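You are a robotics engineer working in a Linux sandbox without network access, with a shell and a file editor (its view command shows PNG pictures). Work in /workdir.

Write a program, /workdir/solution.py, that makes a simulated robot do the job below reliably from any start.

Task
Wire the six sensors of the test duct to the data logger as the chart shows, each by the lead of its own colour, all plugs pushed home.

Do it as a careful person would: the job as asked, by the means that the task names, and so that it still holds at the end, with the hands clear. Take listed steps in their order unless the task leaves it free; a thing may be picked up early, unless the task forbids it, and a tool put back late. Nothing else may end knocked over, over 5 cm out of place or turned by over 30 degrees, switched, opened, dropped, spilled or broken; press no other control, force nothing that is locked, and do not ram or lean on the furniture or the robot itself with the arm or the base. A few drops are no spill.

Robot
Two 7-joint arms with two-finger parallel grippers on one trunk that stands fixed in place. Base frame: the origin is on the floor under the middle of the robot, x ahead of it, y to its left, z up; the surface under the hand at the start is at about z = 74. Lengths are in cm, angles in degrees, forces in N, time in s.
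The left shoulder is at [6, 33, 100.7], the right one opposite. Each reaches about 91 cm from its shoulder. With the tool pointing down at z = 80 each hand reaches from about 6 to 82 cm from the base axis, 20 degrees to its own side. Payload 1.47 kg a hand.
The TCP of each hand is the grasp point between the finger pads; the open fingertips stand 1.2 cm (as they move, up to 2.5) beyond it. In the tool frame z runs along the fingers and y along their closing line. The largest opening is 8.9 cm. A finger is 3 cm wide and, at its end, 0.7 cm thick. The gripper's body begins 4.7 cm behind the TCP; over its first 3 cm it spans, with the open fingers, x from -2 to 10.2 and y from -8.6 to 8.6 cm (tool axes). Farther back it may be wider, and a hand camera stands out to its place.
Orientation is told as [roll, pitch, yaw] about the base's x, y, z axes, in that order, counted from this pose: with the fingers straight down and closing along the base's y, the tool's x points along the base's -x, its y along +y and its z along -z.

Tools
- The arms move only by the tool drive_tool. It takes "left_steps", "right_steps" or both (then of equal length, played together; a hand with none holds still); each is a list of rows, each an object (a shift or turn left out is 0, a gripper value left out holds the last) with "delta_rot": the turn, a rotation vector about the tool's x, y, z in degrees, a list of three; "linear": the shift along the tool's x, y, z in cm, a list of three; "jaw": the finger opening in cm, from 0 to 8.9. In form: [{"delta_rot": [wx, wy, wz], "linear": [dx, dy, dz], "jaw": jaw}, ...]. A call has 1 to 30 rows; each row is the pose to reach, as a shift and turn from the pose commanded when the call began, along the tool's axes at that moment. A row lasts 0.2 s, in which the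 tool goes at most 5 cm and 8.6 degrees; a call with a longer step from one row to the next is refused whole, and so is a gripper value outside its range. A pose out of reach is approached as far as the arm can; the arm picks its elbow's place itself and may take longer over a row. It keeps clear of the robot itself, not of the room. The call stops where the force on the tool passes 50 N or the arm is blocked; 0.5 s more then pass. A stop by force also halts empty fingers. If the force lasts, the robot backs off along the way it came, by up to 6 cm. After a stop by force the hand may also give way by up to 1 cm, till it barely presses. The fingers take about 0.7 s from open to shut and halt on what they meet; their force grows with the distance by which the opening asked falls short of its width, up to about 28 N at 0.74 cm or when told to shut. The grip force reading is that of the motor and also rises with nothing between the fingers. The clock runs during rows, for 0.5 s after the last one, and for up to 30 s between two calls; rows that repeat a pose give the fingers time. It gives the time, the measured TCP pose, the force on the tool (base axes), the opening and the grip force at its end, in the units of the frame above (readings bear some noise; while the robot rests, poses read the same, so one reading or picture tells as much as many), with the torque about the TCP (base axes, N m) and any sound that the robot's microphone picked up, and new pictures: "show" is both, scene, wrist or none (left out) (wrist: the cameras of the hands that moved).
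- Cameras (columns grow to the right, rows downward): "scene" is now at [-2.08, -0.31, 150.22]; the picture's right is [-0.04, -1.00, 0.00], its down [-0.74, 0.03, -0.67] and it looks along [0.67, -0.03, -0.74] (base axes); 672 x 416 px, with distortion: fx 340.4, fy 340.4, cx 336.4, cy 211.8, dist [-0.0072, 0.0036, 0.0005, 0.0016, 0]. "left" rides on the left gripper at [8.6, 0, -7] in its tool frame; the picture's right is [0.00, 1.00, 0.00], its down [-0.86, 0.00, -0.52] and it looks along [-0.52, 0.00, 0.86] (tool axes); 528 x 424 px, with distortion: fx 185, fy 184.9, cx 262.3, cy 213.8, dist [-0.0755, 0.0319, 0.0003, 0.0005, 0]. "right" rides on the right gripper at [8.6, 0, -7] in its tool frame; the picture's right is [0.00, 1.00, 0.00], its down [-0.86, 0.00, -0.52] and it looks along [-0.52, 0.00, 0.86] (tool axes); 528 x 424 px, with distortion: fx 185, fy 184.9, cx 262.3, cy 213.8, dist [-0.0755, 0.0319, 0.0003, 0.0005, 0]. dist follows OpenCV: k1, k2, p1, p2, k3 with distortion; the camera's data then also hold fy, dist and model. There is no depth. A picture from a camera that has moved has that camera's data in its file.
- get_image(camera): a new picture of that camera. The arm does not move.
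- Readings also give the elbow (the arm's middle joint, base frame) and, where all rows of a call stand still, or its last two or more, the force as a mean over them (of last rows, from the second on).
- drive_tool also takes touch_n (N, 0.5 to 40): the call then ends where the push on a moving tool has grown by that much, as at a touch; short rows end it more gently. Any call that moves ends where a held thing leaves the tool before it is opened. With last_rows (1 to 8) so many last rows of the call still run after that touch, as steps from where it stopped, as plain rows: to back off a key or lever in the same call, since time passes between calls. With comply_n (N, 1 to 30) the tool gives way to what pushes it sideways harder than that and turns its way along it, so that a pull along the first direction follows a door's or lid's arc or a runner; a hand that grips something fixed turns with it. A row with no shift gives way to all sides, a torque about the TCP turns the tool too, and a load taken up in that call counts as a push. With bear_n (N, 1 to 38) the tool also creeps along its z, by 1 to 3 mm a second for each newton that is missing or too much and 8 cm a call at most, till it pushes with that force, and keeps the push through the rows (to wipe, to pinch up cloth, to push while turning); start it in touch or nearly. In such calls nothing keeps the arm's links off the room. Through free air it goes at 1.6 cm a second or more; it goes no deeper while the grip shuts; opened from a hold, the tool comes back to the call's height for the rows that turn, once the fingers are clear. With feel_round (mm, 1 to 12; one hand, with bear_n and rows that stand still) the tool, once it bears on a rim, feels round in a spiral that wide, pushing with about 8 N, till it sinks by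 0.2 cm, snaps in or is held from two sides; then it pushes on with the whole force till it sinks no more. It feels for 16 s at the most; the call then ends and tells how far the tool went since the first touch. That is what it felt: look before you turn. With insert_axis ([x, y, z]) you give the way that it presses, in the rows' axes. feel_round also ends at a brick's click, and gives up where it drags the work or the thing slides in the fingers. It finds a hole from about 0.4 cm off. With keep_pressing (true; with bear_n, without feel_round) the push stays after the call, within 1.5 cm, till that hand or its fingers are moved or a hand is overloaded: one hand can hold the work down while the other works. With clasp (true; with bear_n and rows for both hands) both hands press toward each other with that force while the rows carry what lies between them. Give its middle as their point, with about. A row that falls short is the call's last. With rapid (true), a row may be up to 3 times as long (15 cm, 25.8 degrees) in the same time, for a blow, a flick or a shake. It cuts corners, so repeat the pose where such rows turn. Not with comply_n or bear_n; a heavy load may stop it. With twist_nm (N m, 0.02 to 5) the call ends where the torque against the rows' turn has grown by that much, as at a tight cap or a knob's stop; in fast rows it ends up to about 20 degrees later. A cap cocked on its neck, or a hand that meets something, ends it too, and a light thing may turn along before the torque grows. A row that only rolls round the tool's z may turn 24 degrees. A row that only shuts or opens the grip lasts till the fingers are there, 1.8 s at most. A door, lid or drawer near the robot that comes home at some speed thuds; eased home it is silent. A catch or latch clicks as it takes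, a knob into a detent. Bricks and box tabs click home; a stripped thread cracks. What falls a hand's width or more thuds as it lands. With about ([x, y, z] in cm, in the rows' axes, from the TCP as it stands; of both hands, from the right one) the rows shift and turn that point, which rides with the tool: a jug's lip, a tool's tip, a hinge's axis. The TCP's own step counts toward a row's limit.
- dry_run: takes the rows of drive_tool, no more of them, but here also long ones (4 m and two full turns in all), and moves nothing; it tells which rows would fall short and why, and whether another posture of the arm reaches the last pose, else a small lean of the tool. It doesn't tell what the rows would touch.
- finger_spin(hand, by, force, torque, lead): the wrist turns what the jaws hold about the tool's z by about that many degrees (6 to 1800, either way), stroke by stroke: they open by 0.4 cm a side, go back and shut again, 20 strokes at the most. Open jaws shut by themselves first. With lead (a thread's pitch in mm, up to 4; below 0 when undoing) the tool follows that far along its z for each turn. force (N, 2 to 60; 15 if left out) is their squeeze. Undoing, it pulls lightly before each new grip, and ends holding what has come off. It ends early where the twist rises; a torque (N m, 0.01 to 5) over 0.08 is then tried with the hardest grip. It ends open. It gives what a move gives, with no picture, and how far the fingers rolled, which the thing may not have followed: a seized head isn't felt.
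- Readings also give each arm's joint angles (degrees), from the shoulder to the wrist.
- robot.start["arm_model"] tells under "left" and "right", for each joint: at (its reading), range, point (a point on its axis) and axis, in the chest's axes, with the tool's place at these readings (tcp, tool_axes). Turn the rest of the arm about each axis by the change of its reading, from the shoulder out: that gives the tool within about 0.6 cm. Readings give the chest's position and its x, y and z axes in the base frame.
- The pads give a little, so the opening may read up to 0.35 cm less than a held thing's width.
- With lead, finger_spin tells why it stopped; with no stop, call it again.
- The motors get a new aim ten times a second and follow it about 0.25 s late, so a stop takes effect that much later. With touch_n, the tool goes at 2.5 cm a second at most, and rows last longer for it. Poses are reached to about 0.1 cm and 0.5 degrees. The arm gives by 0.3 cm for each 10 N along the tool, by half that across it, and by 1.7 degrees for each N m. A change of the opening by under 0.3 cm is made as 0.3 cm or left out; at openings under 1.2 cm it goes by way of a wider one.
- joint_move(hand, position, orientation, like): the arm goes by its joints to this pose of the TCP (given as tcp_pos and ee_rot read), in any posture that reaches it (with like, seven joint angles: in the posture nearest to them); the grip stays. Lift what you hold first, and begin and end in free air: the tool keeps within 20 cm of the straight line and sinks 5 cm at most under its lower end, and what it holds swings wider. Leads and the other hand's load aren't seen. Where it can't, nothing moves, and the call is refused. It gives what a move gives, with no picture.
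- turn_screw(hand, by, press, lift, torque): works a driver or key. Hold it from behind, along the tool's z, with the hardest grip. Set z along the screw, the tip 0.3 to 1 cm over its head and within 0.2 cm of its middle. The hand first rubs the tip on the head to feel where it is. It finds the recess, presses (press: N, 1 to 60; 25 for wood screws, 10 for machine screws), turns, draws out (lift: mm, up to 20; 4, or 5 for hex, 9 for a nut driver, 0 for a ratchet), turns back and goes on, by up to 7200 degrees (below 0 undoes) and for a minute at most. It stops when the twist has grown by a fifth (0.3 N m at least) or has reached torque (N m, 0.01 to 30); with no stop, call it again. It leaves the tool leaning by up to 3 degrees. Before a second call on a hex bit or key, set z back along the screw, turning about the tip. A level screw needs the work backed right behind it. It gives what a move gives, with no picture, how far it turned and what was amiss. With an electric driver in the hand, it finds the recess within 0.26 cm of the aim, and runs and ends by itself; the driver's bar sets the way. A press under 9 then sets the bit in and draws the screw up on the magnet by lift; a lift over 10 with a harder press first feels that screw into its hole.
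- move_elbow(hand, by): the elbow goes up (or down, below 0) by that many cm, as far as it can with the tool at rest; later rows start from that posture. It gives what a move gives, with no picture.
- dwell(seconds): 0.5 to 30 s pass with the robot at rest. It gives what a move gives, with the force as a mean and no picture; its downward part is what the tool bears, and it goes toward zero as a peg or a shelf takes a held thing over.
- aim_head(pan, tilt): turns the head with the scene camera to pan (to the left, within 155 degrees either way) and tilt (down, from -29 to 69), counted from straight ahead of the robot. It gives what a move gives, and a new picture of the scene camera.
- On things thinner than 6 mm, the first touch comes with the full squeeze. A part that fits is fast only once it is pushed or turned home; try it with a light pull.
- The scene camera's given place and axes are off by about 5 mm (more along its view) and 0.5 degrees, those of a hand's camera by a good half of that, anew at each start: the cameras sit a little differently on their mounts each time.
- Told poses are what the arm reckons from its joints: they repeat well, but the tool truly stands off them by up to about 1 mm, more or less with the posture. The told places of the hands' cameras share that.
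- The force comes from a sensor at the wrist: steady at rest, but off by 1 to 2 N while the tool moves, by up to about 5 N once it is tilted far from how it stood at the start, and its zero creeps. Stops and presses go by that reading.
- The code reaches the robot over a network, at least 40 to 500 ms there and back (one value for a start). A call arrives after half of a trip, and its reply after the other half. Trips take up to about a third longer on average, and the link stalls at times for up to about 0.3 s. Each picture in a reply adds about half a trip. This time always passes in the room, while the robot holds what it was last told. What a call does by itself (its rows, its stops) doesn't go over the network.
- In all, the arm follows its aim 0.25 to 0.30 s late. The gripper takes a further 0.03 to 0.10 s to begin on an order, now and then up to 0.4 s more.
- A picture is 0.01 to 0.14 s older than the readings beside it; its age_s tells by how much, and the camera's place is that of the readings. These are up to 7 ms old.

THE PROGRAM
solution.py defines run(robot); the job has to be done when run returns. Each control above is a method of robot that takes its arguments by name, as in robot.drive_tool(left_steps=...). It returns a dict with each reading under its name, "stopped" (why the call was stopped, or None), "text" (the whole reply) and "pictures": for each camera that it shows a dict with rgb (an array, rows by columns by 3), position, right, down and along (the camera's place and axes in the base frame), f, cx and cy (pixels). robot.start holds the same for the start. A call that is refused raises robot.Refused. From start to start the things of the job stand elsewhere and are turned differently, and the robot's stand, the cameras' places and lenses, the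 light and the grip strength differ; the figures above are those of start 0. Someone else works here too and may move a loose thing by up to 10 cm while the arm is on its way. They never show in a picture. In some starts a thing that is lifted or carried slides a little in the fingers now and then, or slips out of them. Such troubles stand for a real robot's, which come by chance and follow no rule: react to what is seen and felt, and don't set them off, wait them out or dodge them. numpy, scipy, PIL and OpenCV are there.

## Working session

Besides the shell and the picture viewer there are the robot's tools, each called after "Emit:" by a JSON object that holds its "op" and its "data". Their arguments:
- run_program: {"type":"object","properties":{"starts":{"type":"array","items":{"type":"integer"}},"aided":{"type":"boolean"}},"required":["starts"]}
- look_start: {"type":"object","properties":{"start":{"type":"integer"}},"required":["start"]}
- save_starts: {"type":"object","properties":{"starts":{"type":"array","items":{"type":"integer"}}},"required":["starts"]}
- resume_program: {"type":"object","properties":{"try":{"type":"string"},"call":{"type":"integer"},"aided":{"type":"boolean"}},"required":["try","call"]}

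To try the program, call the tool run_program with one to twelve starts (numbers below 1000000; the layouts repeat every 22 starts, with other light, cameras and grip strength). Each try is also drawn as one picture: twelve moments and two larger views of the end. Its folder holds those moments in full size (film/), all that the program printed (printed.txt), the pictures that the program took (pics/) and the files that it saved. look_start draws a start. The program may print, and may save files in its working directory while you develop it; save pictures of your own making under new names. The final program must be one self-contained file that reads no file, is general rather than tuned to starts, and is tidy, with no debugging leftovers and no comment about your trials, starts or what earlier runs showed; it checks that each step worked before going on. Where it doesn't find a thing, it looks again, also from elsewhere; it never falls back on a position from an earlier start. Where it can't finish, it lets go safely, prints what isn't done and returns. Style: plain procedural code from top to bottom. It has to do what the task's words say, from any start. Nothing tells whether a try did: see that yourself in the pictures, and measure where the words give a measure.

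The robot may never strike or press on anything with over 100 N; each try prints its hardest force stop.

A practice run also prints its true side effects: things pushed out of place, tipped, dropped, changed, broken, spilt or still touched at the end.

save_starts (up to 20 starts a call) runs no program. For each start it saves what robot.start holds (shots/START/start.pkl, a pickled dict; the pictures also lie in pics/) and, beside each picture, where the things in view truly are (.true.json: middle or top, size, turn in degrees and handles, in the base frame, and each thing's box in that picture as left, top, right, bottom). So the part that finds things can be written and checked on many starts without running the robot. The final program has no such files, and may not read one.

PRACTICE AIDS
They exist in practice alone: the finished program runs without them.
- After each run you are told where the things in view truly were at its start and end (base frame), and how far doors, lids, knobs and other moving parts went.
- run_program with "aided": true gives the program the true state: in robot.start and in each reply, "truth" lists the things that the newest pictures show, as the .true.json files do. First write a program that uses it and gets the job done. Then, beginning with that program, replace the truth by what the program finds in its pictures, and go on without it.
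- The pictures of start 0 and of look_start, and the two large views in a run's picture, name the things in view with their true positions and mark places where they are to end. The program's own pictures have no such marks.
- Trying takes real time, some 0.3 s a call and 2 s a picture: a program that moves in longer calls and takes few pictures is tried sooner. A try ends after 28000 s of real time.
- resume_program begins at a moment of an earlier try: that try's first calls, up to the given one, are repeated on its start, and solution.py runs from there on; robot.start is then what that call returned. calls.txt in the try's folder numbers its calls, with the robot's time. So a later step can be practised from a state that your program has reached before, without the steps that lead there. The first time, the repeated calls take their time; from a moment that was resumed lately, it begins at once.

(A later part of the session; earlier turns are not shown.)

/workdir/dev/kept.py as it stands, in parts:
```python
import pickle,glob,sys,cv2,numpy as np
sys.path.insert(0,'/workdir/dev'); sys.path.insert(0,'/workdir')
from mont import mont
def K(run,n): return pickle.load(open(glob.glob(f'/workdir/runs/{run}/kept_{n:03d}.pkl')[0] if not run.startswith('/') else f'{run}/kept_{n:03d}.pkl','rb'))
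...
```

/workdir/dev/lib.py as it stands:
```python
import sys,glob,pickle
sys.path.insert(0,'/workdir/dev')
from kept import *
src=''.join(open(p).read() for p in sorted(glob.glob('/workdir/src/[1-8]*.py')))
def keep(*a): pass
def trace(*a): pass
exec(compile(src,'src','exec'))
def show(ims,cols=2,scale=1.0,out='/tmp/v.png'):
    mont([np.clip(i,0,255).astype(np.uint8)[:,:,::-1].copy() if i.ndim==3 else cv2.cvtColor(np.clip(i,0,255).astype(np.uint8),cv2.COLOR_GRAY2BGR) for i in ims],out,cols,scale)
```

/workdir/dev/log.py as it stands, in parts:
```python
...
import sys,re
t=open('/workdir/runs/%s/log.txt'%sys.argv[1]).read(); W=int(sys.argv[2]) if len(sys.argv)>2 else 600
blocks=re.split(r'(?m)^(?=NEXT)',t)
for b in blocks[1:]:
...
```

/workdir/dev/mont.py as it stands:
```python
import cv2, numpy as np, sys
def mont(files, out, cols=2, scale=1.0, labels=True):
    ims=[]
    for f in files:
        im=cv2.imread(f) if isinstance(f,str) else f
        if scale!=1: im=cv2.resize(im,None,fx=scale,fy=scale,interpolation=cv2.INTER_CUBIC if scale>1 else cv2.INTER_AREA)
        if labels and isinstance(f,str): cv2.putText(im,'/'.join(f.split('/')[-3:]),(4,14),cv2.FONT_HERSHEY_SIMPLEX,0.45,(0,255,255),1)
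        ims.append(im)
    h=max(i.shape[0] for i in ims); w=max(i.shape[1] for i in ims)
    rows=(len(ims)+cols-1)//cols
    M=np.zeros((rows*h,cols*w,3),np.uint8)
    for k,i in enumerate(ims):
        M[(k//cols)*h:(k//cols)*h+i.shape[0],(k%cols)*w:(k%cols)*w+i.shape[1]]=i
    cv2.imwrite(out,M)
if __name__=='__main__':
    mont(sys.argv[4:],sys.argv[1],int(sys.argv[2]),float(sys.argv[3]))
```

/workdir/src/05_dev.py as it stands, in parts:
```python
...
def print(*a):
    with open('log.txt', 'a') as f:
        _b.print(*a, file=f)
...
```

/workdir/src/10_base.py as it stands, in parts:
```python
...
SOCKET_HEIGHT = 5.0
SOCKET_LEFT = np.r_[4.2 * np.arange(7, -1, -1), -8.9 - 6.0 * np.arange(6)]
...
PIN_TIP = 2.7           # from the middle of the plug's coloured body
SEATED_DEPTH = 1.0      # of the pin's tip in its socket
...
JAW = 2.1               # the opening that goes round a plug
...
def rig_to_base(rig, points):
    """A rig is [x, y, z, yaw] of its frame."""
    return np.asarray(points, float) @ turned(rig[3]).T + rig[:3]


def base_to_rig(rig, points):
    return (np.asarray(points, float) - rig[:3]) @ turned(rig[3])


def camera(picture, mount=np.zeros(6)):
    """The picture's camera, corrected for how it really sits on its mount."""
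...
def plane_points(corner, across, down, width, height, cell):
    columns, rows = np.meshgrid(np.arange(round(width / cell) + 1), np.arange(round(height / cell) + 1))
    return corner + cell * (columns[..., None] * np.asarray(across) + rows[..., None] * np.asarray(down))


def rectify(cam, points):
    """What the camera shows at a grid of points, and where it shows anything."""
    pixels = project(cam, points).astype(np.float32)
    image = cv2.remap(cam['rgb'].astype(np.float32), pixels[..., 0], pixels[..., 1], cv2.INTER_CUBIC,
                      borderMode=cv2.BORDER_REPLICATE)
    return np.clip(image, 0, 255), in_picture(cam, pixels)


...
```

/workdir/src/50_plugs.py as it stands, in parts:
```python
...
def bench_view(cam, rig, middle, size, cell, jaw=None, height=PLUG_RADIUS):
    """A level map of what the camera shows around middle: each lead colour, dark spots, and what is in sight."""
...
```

```bash
cd /workdir; cat dev/kept.py; cat > dev/t_edge.py <<'E'
import sys,re; sys.path.insert(0,'/workdir/dev')
from lib import *
ims=[]
for run in sorted(glob.glob('/workdir/runs/01[123]_*')):
    run=run.split('/')[-1]
    t=open('/workdir/runs/%s/log.txt'%run).read()
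    blocks=re.split(r'(?m)^(?=NEXT)',t)[1:]
    for b in blocks:
        h=b.split('\n')[0].split()
        if h[2]=='green' and 'seated' in b:
            n=int(re.findall(r'\[pic (\d+) scene',b)[0]); k=K(run,n); rig=k['world']['rig']['left']
            p=np.array(re.search(r'\[(.*?)\]',b).group(1).split(),float)
            d=base_to_rig(rig,np.r_[p[:2],74])
            if d[0]>-25: break
            cam=camera(k['picture'])
            im,seen=rectify(cam,rig_to_base(rig,plane_points(np.array([3,50,0.4]),[0,-1,0],[-1,0,0],110,48,0.25)))
            im=im.astype(np.uint8).copy(); cv2.putText(im,'%s s%s d%.0f l%.0f'%(run,h[3],d[0],d[1]),(5,185),0,0.5,(255,0,255),1); ims.append(im); break
print(len(ims)); show(ims,3)
E
python3 dev/t_edge.py
```

```text
import pickle,glob,sys,cv2,numpy as np
sys.path.insert(0,'/workdir/dev'); sys.path.insert(0,'/workdir')
from mont import mont
def K(run,n): return pickle.load(open(glob.glob(f'/workdir/runs/{run}/kept_{n:03d}.pkl')[0] if not run.startswith('/') else f'{run}/kept_{n:03d}.pkl','rb'))
def bgr(k): return k['picture']['rgb'][:,:,::-1].copy()
11
```

View /tmp/v.png

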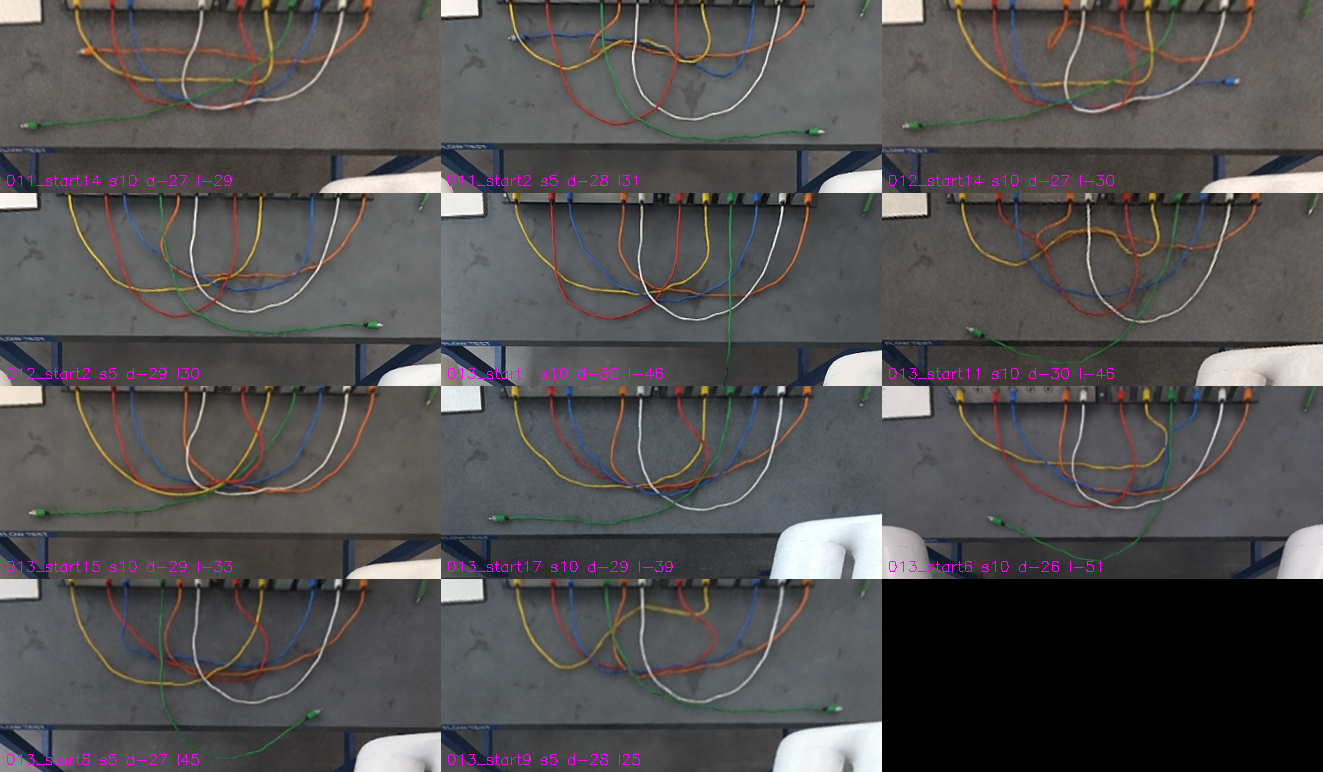

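```bash
cd /workdir; grep -n "check\|pic 7[4-9]" runs/013_start16/log.txt | head -30; cat > dev/t_insp.py <<'E'
import sys; sys.path.insert(0,'/workdir/dev')
from lib import *
run=sys.argv[1]; ims=[]
for n in sys.argv[2:]:
    k=K(run,int(n)); ims.append(k['picture']['rgb'])
show(ims,2,1.3)
E
python3 dev/t_insp.py 013_start16 74 75 76 77; grep -h "check" runs/01[123]*/log.txt | awk '{print $5}' | sort -n | awk '{a[NR]=$1} END{print NR, a[1],a[2],a[3],a[4],a[5],a[6],a[8],a[10],a[15],a[20],a[int(NR/2)]}'; grep "check" runs/01[123]*/log.txt | awk '$6<1.15'
```

```text
560:  [pic 74 left]
562:  [pic 75 left]
563:  check red 2 0.1 1.18
564:  check yellow 0 -0.0 1.58
565:  check green 5 -0.1 1.31
566:  check blue 3 -0.05 1.34
567:  check white 7 0.05 1.17
568:  check orange 6 -0.1 1.19
571:  [pic 76 right]
573:  [pic 77 right]
574:  check red 8 -0.1 0.71
575:  check yellow 9 -0.0 1.11
576:  check green 10 -0.1 1.3
577:  check blue 11 0.05 1.33
578:  check white 12 0.05 1.21
579:  check orange 13 0.1 1.07
582:  [pic 78 scene]
585:  [pic 79 left]
728:  check red 2 0.1 1.21
729:  check yellow 0 0.1 1.59
730:  check green 5 -0.05 1.33
731:  check blue 3 -0.05 1.34
732:  check white 7 0.05 1.24
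733:  check orange 6 -0.1 1.37
739:  check red 8 -0.1 0.74
740:  check yellow 9 -0.0 1.23
741:  check green 10 -0.05 1.07
742:  check blue 11 0.1 1.34
743:  check white 12 0.1 1.25
744:  check orange 13 0.1 1.13
336 0.25 0.25 0.27 0.27 0.28 0.3 0.71 0.74 1.05 1.11 1.39
runs/011_start2/log.txt:  check blue 3 -0.35 0.25
runs/011_start2/log.txt:  check orange 13 -0.05 1.01
runs/011_start2/log.txt:  check blue 3 -0.35 0.25
runs/011_start2/log.txt:  check orange 13 -0.05 1.0
runs/011_start2/log.txt:  check blue 3 -0.4 0.27
runs/011_start2/log.txt:  check white 12 0.05 1.09
runs/011_start2/log.txt:  check orange 13 -0.05 0.74
runs/013_start1/log.txt:  check green 5 -0.35 0.27
runs/013_start1/log.txt:  check white 12 -0.05 1.09
runs/013_start1/log.txt:  check green 5 -0.35 0.3
runs/013_start1/log.txt:  check white 12 -0.05 1.14
runs/013_start1/log.txt:  check green 5 -0.35 0.28
runs/013_start1/log.txt:  check white 12 -0.0 1.12
runs/013_start16/log.txt:  check red 8 -0.1 0.71
runs/013_start16/log.txt:  check yellow 9 -0.0 1.11
runs/013_start16/log.txt:  check orange 13 0.1 1.07
runs/013_start16/log.txt:  check red 8 -0.1 0.74
runs/013_start16/log.txt:  check green 10 -0.05 1.07
runs/013_start16/log.txt:  check orange 13 0.1 1.13
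runs/013_start16/log.txt:  check red 8 -0.1 0.71
runs/013_start16/log.txt:  check green 10 -0.1 0.97
runs/013_start16/log.txt:  check orange 13 0.1 0.97
runs/013_start7/log.txt:  check red 2 -0.0 1.05
```

View /tmp/v.png

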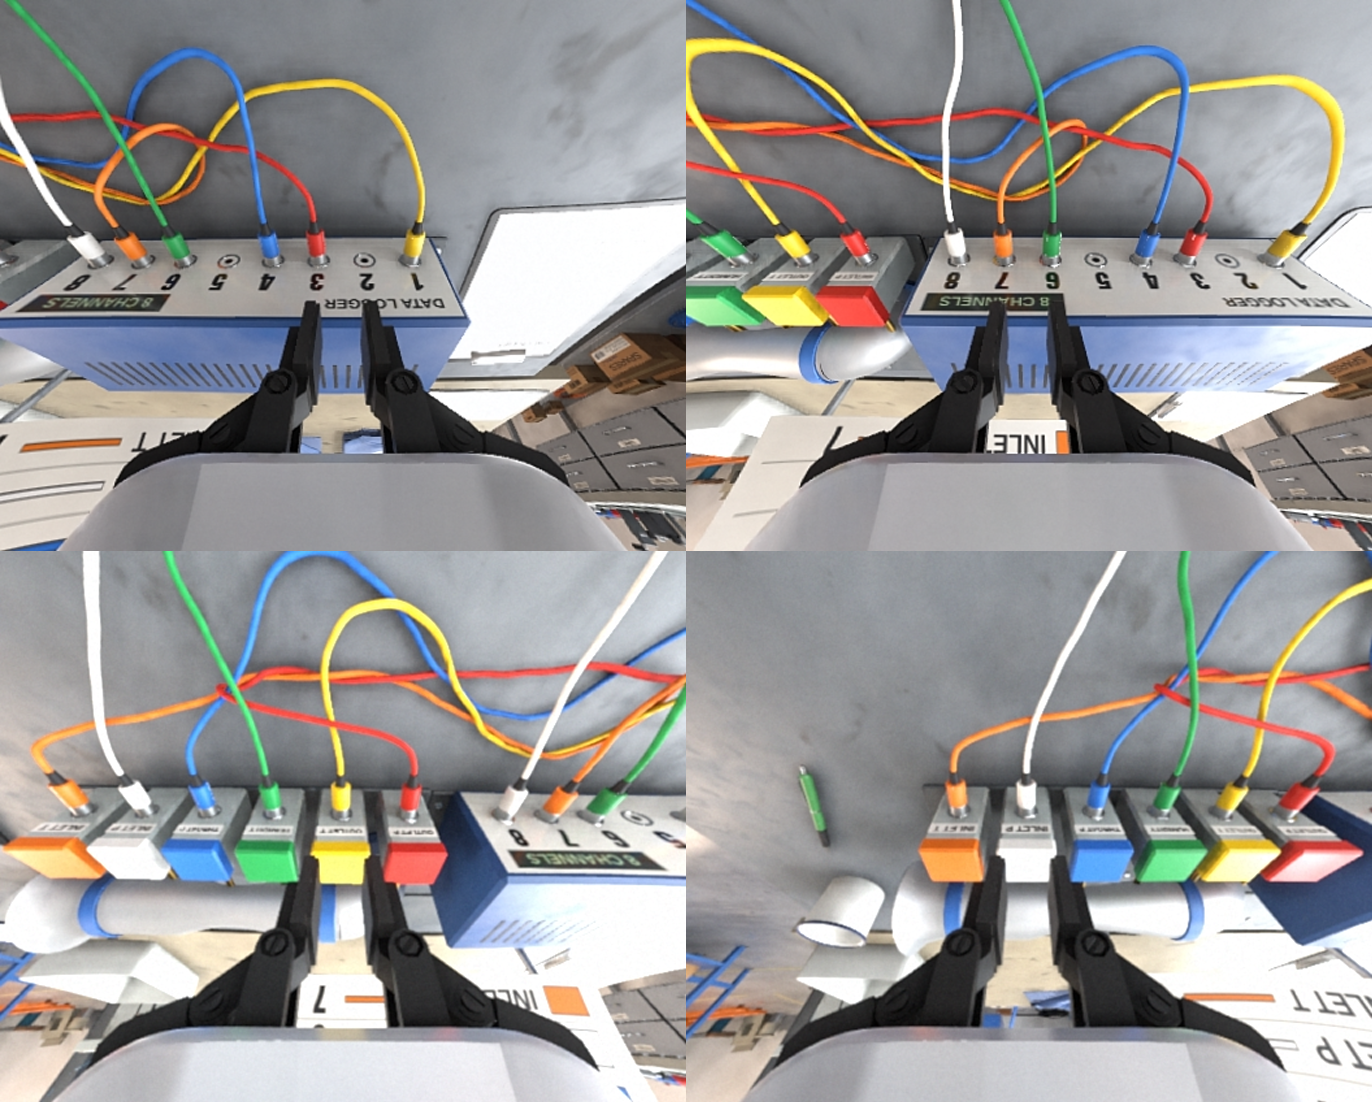

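```bash
cd /workdir; cat > dev/t_gap.py <<'E'
import sys; sys.path.insert(0,'/workdir/dev')
from lib import *
ims=[]
for run,n,col,s in (('013_start16',76,'red',8),('013_start16',76,'yellow',9),('013_start16',77,'orange',13)):
    k=K(run,n); w=k['world']; rig=w['rig']['right']; cam=camera(k['picture'],w['mount']['right'])
    home = rig_to_base(rig, [SEATED_DEPTH - PIN_TIP, SOCKET_LEFT[s], 0])
    view = bench_view(cam, rig, home, (20, 20), 0.1, JAW, SOCKET_HEIGHT)
    ims+=[view['shade']*120, view['maps'][col]*255, view['dark']*255]
show(ims,3,2)
E
python3 dev/t_gap.py
```

```text
(no output)
```

View /tmp/v.png

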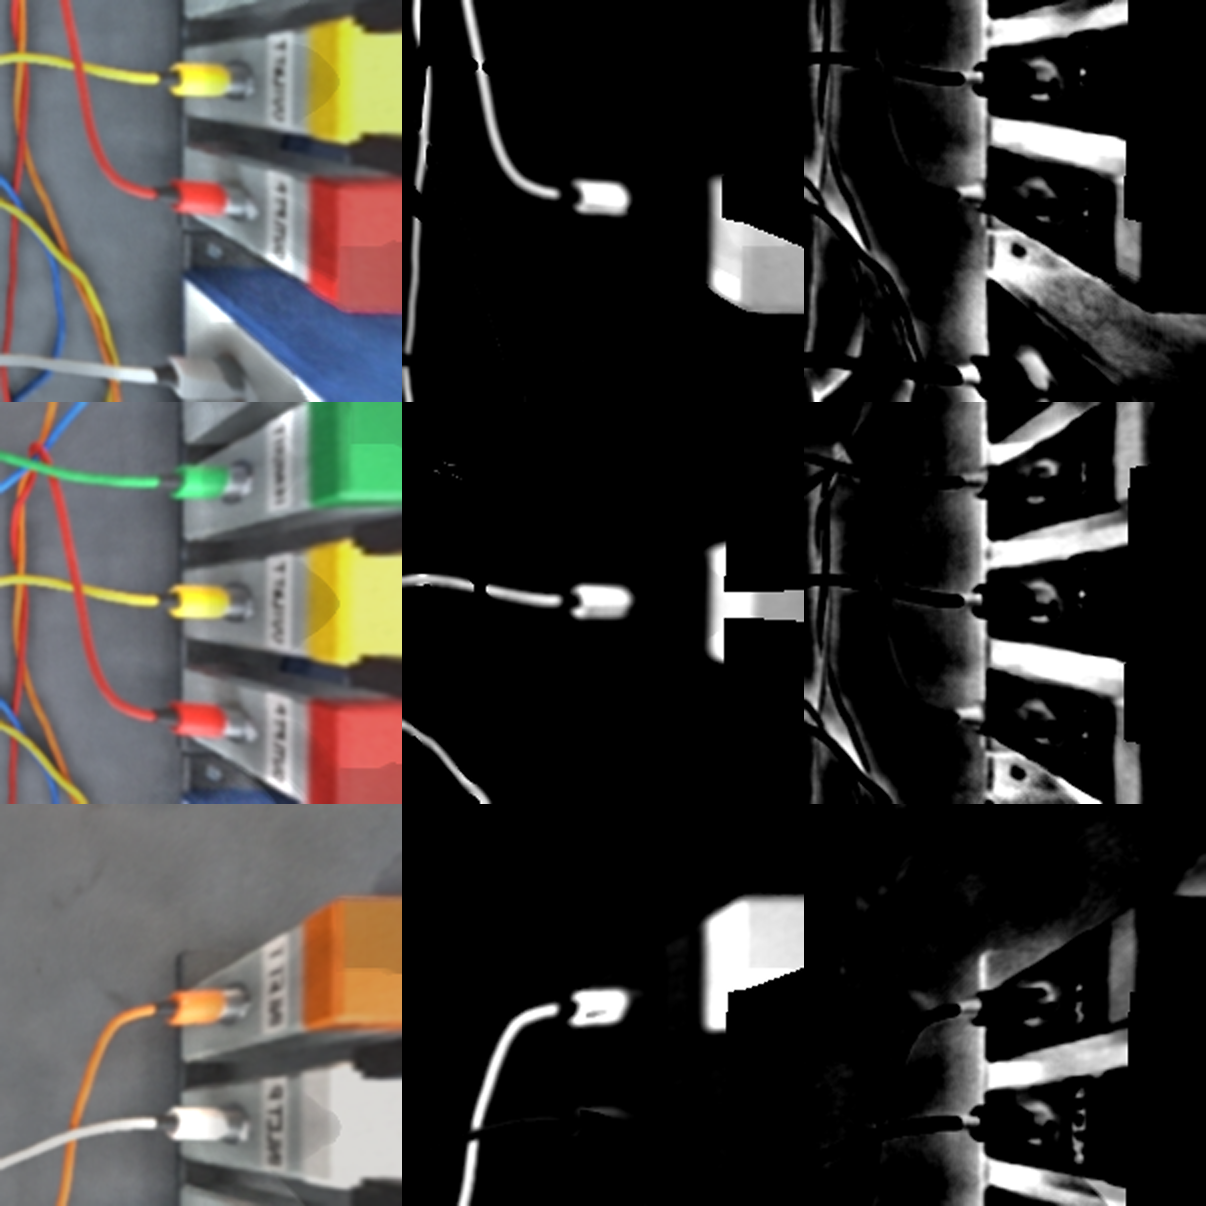

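```bash
cd /workdir; cat > dev/log2.py <<'E'
# very short log: one token per action
import sys,re
for run in sys.argv[1:]:
    t=open('/workdir/runs/%s/log.txt'%run).read(); out=[]
    for b in re.split(r'(?m)^(?=NEXT)',t)[1:]:
        L=b.split('\n'); h=L[0].split(); toks=[]; pic=None
        for l in L[1:]:
            w=l.split()
            if not w: continue
            if l.startswith('    '):
                if 'stopped' in l and 'force on the tool changed' not in l: toks.append('STOP('+l[l.index('stopped'):].split(':',1)[-1][:28].strip()+')')
                continue
            if w[0]=='[pic' and pic is None: pic=w[1]
            elif w[0]=='locate' and l.rstrip().endswith('[]'): toks.append('L0')
            elif w[0]=='grasp': toks.append('G'+('None' if w[1]=='None' else '')+(w[-1][1:4] if float(w[-1])>0.02 else ''))
            elif w[0]=='touched': toks.append('t'+w[1]) if float(w[1])>0.2 else 0
            elif w[0]=='width': toks.append('w'+w[1]) if not 1.35<float(w[1])<1.5 else 0
            elif w[0]=='tow': toks.append('tow'+w[1][1:]+('(None)' if l.endswith('None') else ''))
            elif w[0]=='pinched': toks.append('p%s/%s'%(w[1],w[2]))
            elif w[0] in('rake','nudge'): toks.append(w[0])
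            elif w[0]=='probe': toks.append('pr')
            elif w[0]=='seated': toks.append('OK')
            elif w[0] in ('haul','reseat','search'): toks.append(' '.join(w))
        if toks!=['G','pr','OK']: out.append('  %s %s%s #%s: %s'%(h[1],h[2],h[3],pic,' '.join(toks)))
    print(run); print('\n'.join(out))
E
python3 dev/log2.py 013_start{4,6,7,8,9,11,12,13,15,17}
```

```text
013_start4
  36 yellow9 #11: tow.0 p-0.0/0.36 G pr OK
  213 red8 #32: G.19 tow.15 p0.44/0.4 G.36 nudge G.16 t0.37 pr pr pr
  348 red2 #44: G.05 tow.11 p0.02/0.4 G.04 nudge G.04 t0.64 tow.15 p0.25/0.36 G.13 t1.39 nudge G pr OK
  549 red8 #68: G.22 tow.15 p0.01/0.6 STOP(the held thing left the too) G.25 nudge G pr OK
013_start6
  34 yellow9 #11: rake rake rake rake rake rake
  136 yellow0 #18: rake G pr OK
  344 white12 #43: G.34 tow.14 p0.48/0.36 G pr OK
013_start7
  33 yellow9 #11: G.27 tow.04 p-0.0/0.39 G pr OK
  77 blue11 #17: rake G pr OK
  176 red2 #30: G.15 tow.29 p0.81/0 nudge G.08 nudge G.12 t0.48 pr OK
  272 orange6 #42: G.06 tow.12 p0.46/0.35 G pr OK
  320 green5 #48: G.32 tow.01 p0.08/0.35 G pr OK
013_start8
  133 blue11 #23: rake G pr OK
013_start9
  35 yellow0 #11: rake G pr OK
  113 blue11 #20: G.24 tow.11 p0.0/0.41 G.15 nudge nudge G.20 t1.39 tow.08 p0.02/0.41 G.31 t1.39 nudge nudge G.33 t0.35 pr OK
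013_start11
  38 orange6 #11: rake G.40 tow.05 p0.01/0.0 nudge G.40 nudge tow.05 p0.02/0.04 G.40 t1.39 tow.04 p0.01/0.12 nudge G.39 t1.35 nudge G.31 t1.21 tow.0(None) nudge
  172 yellow9 #23: rake G.32 tow.0(None) nudge G.32 nudge G.31 t1.26 tow.0 p-0.01/0.36 G pr OK
  303 blue11 #38: G.25 tow.15 p0.36/0.28 G.20 nudge G.19 t0.28 pr OK
  374 red2 #46: G.39 tow.18 p0.51/0.32 G.12 nudge G.05 t0.34 pr OK
  447 red8 #54: G w1.52 pr OK
013_start12
  38 yellow9 #11: rake rake rake rake rake rake
  147 yellow0 #18: rake G pr OK
  196 red8 #23: G.51 tow.24 p0.01/0.61 G.35 nudge G.49 t0.4 pr OK
  277 blue11 #31: G.16 tow.16 p0.45/0.37 G pr OK
  326 orange13 #37: G w1.5 pr OK
  393 blue3 #45: G w1.5 pr OK
  427 yellow9 #49: tow.06 p0.04/0.41 tow.04 p0.05/0.41 G pr OK
  488 orange6 #55: G.02 t0.48 tow.19 p0.76/0 nudge G.06 nudge G pr OK
  628 green5 #71: G.19 tow.12 p0.47/0.37 G pr OK
013_start13
  35 red2 #11: GNone.13 tow.11 p0.1/0.36 G.20 tow.07 p0.13/0.36 G.11 t0.53 pr OK
  106 yellow9 #19: G.08 tow.1 p0.19/0.36 G pr OK
  185 blue11 #29: G.25 tow.01 p0.03/0.36 G pr OK
  385 white7 #55: G.10 tow.15 p0.47/0.2 G pr OK
013_start15
  40 orange13 #11: rake G pr OK
  138 blue3 #20: G.28 tow.15 p0.5/0.39 G pr OK
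  231 blue11 #30: G.13 tow.23 p0.43/0.2 G pr OK
  360 yellow9 #44: G.27 tow.22 p0.52/0.39 G.08 nudge G pr OK
  473 red8 #56: G.16 tow.0 p0.02/0.36 G pr OK
013_start17
  37 orange13 #11: rake G pr OK
  84 red2 #16: tow.0 p-0.0/0.35 G pr OK
  168 yellow9 #25: G.11 tow.09 p0.38/0.38 G pr OK
  214 orange6 #31: G.24 tow.13 p0.48/0.0 nudge nudge G t0.24 pr OK
  445 green10 #57: G w1.5 pr OK
```

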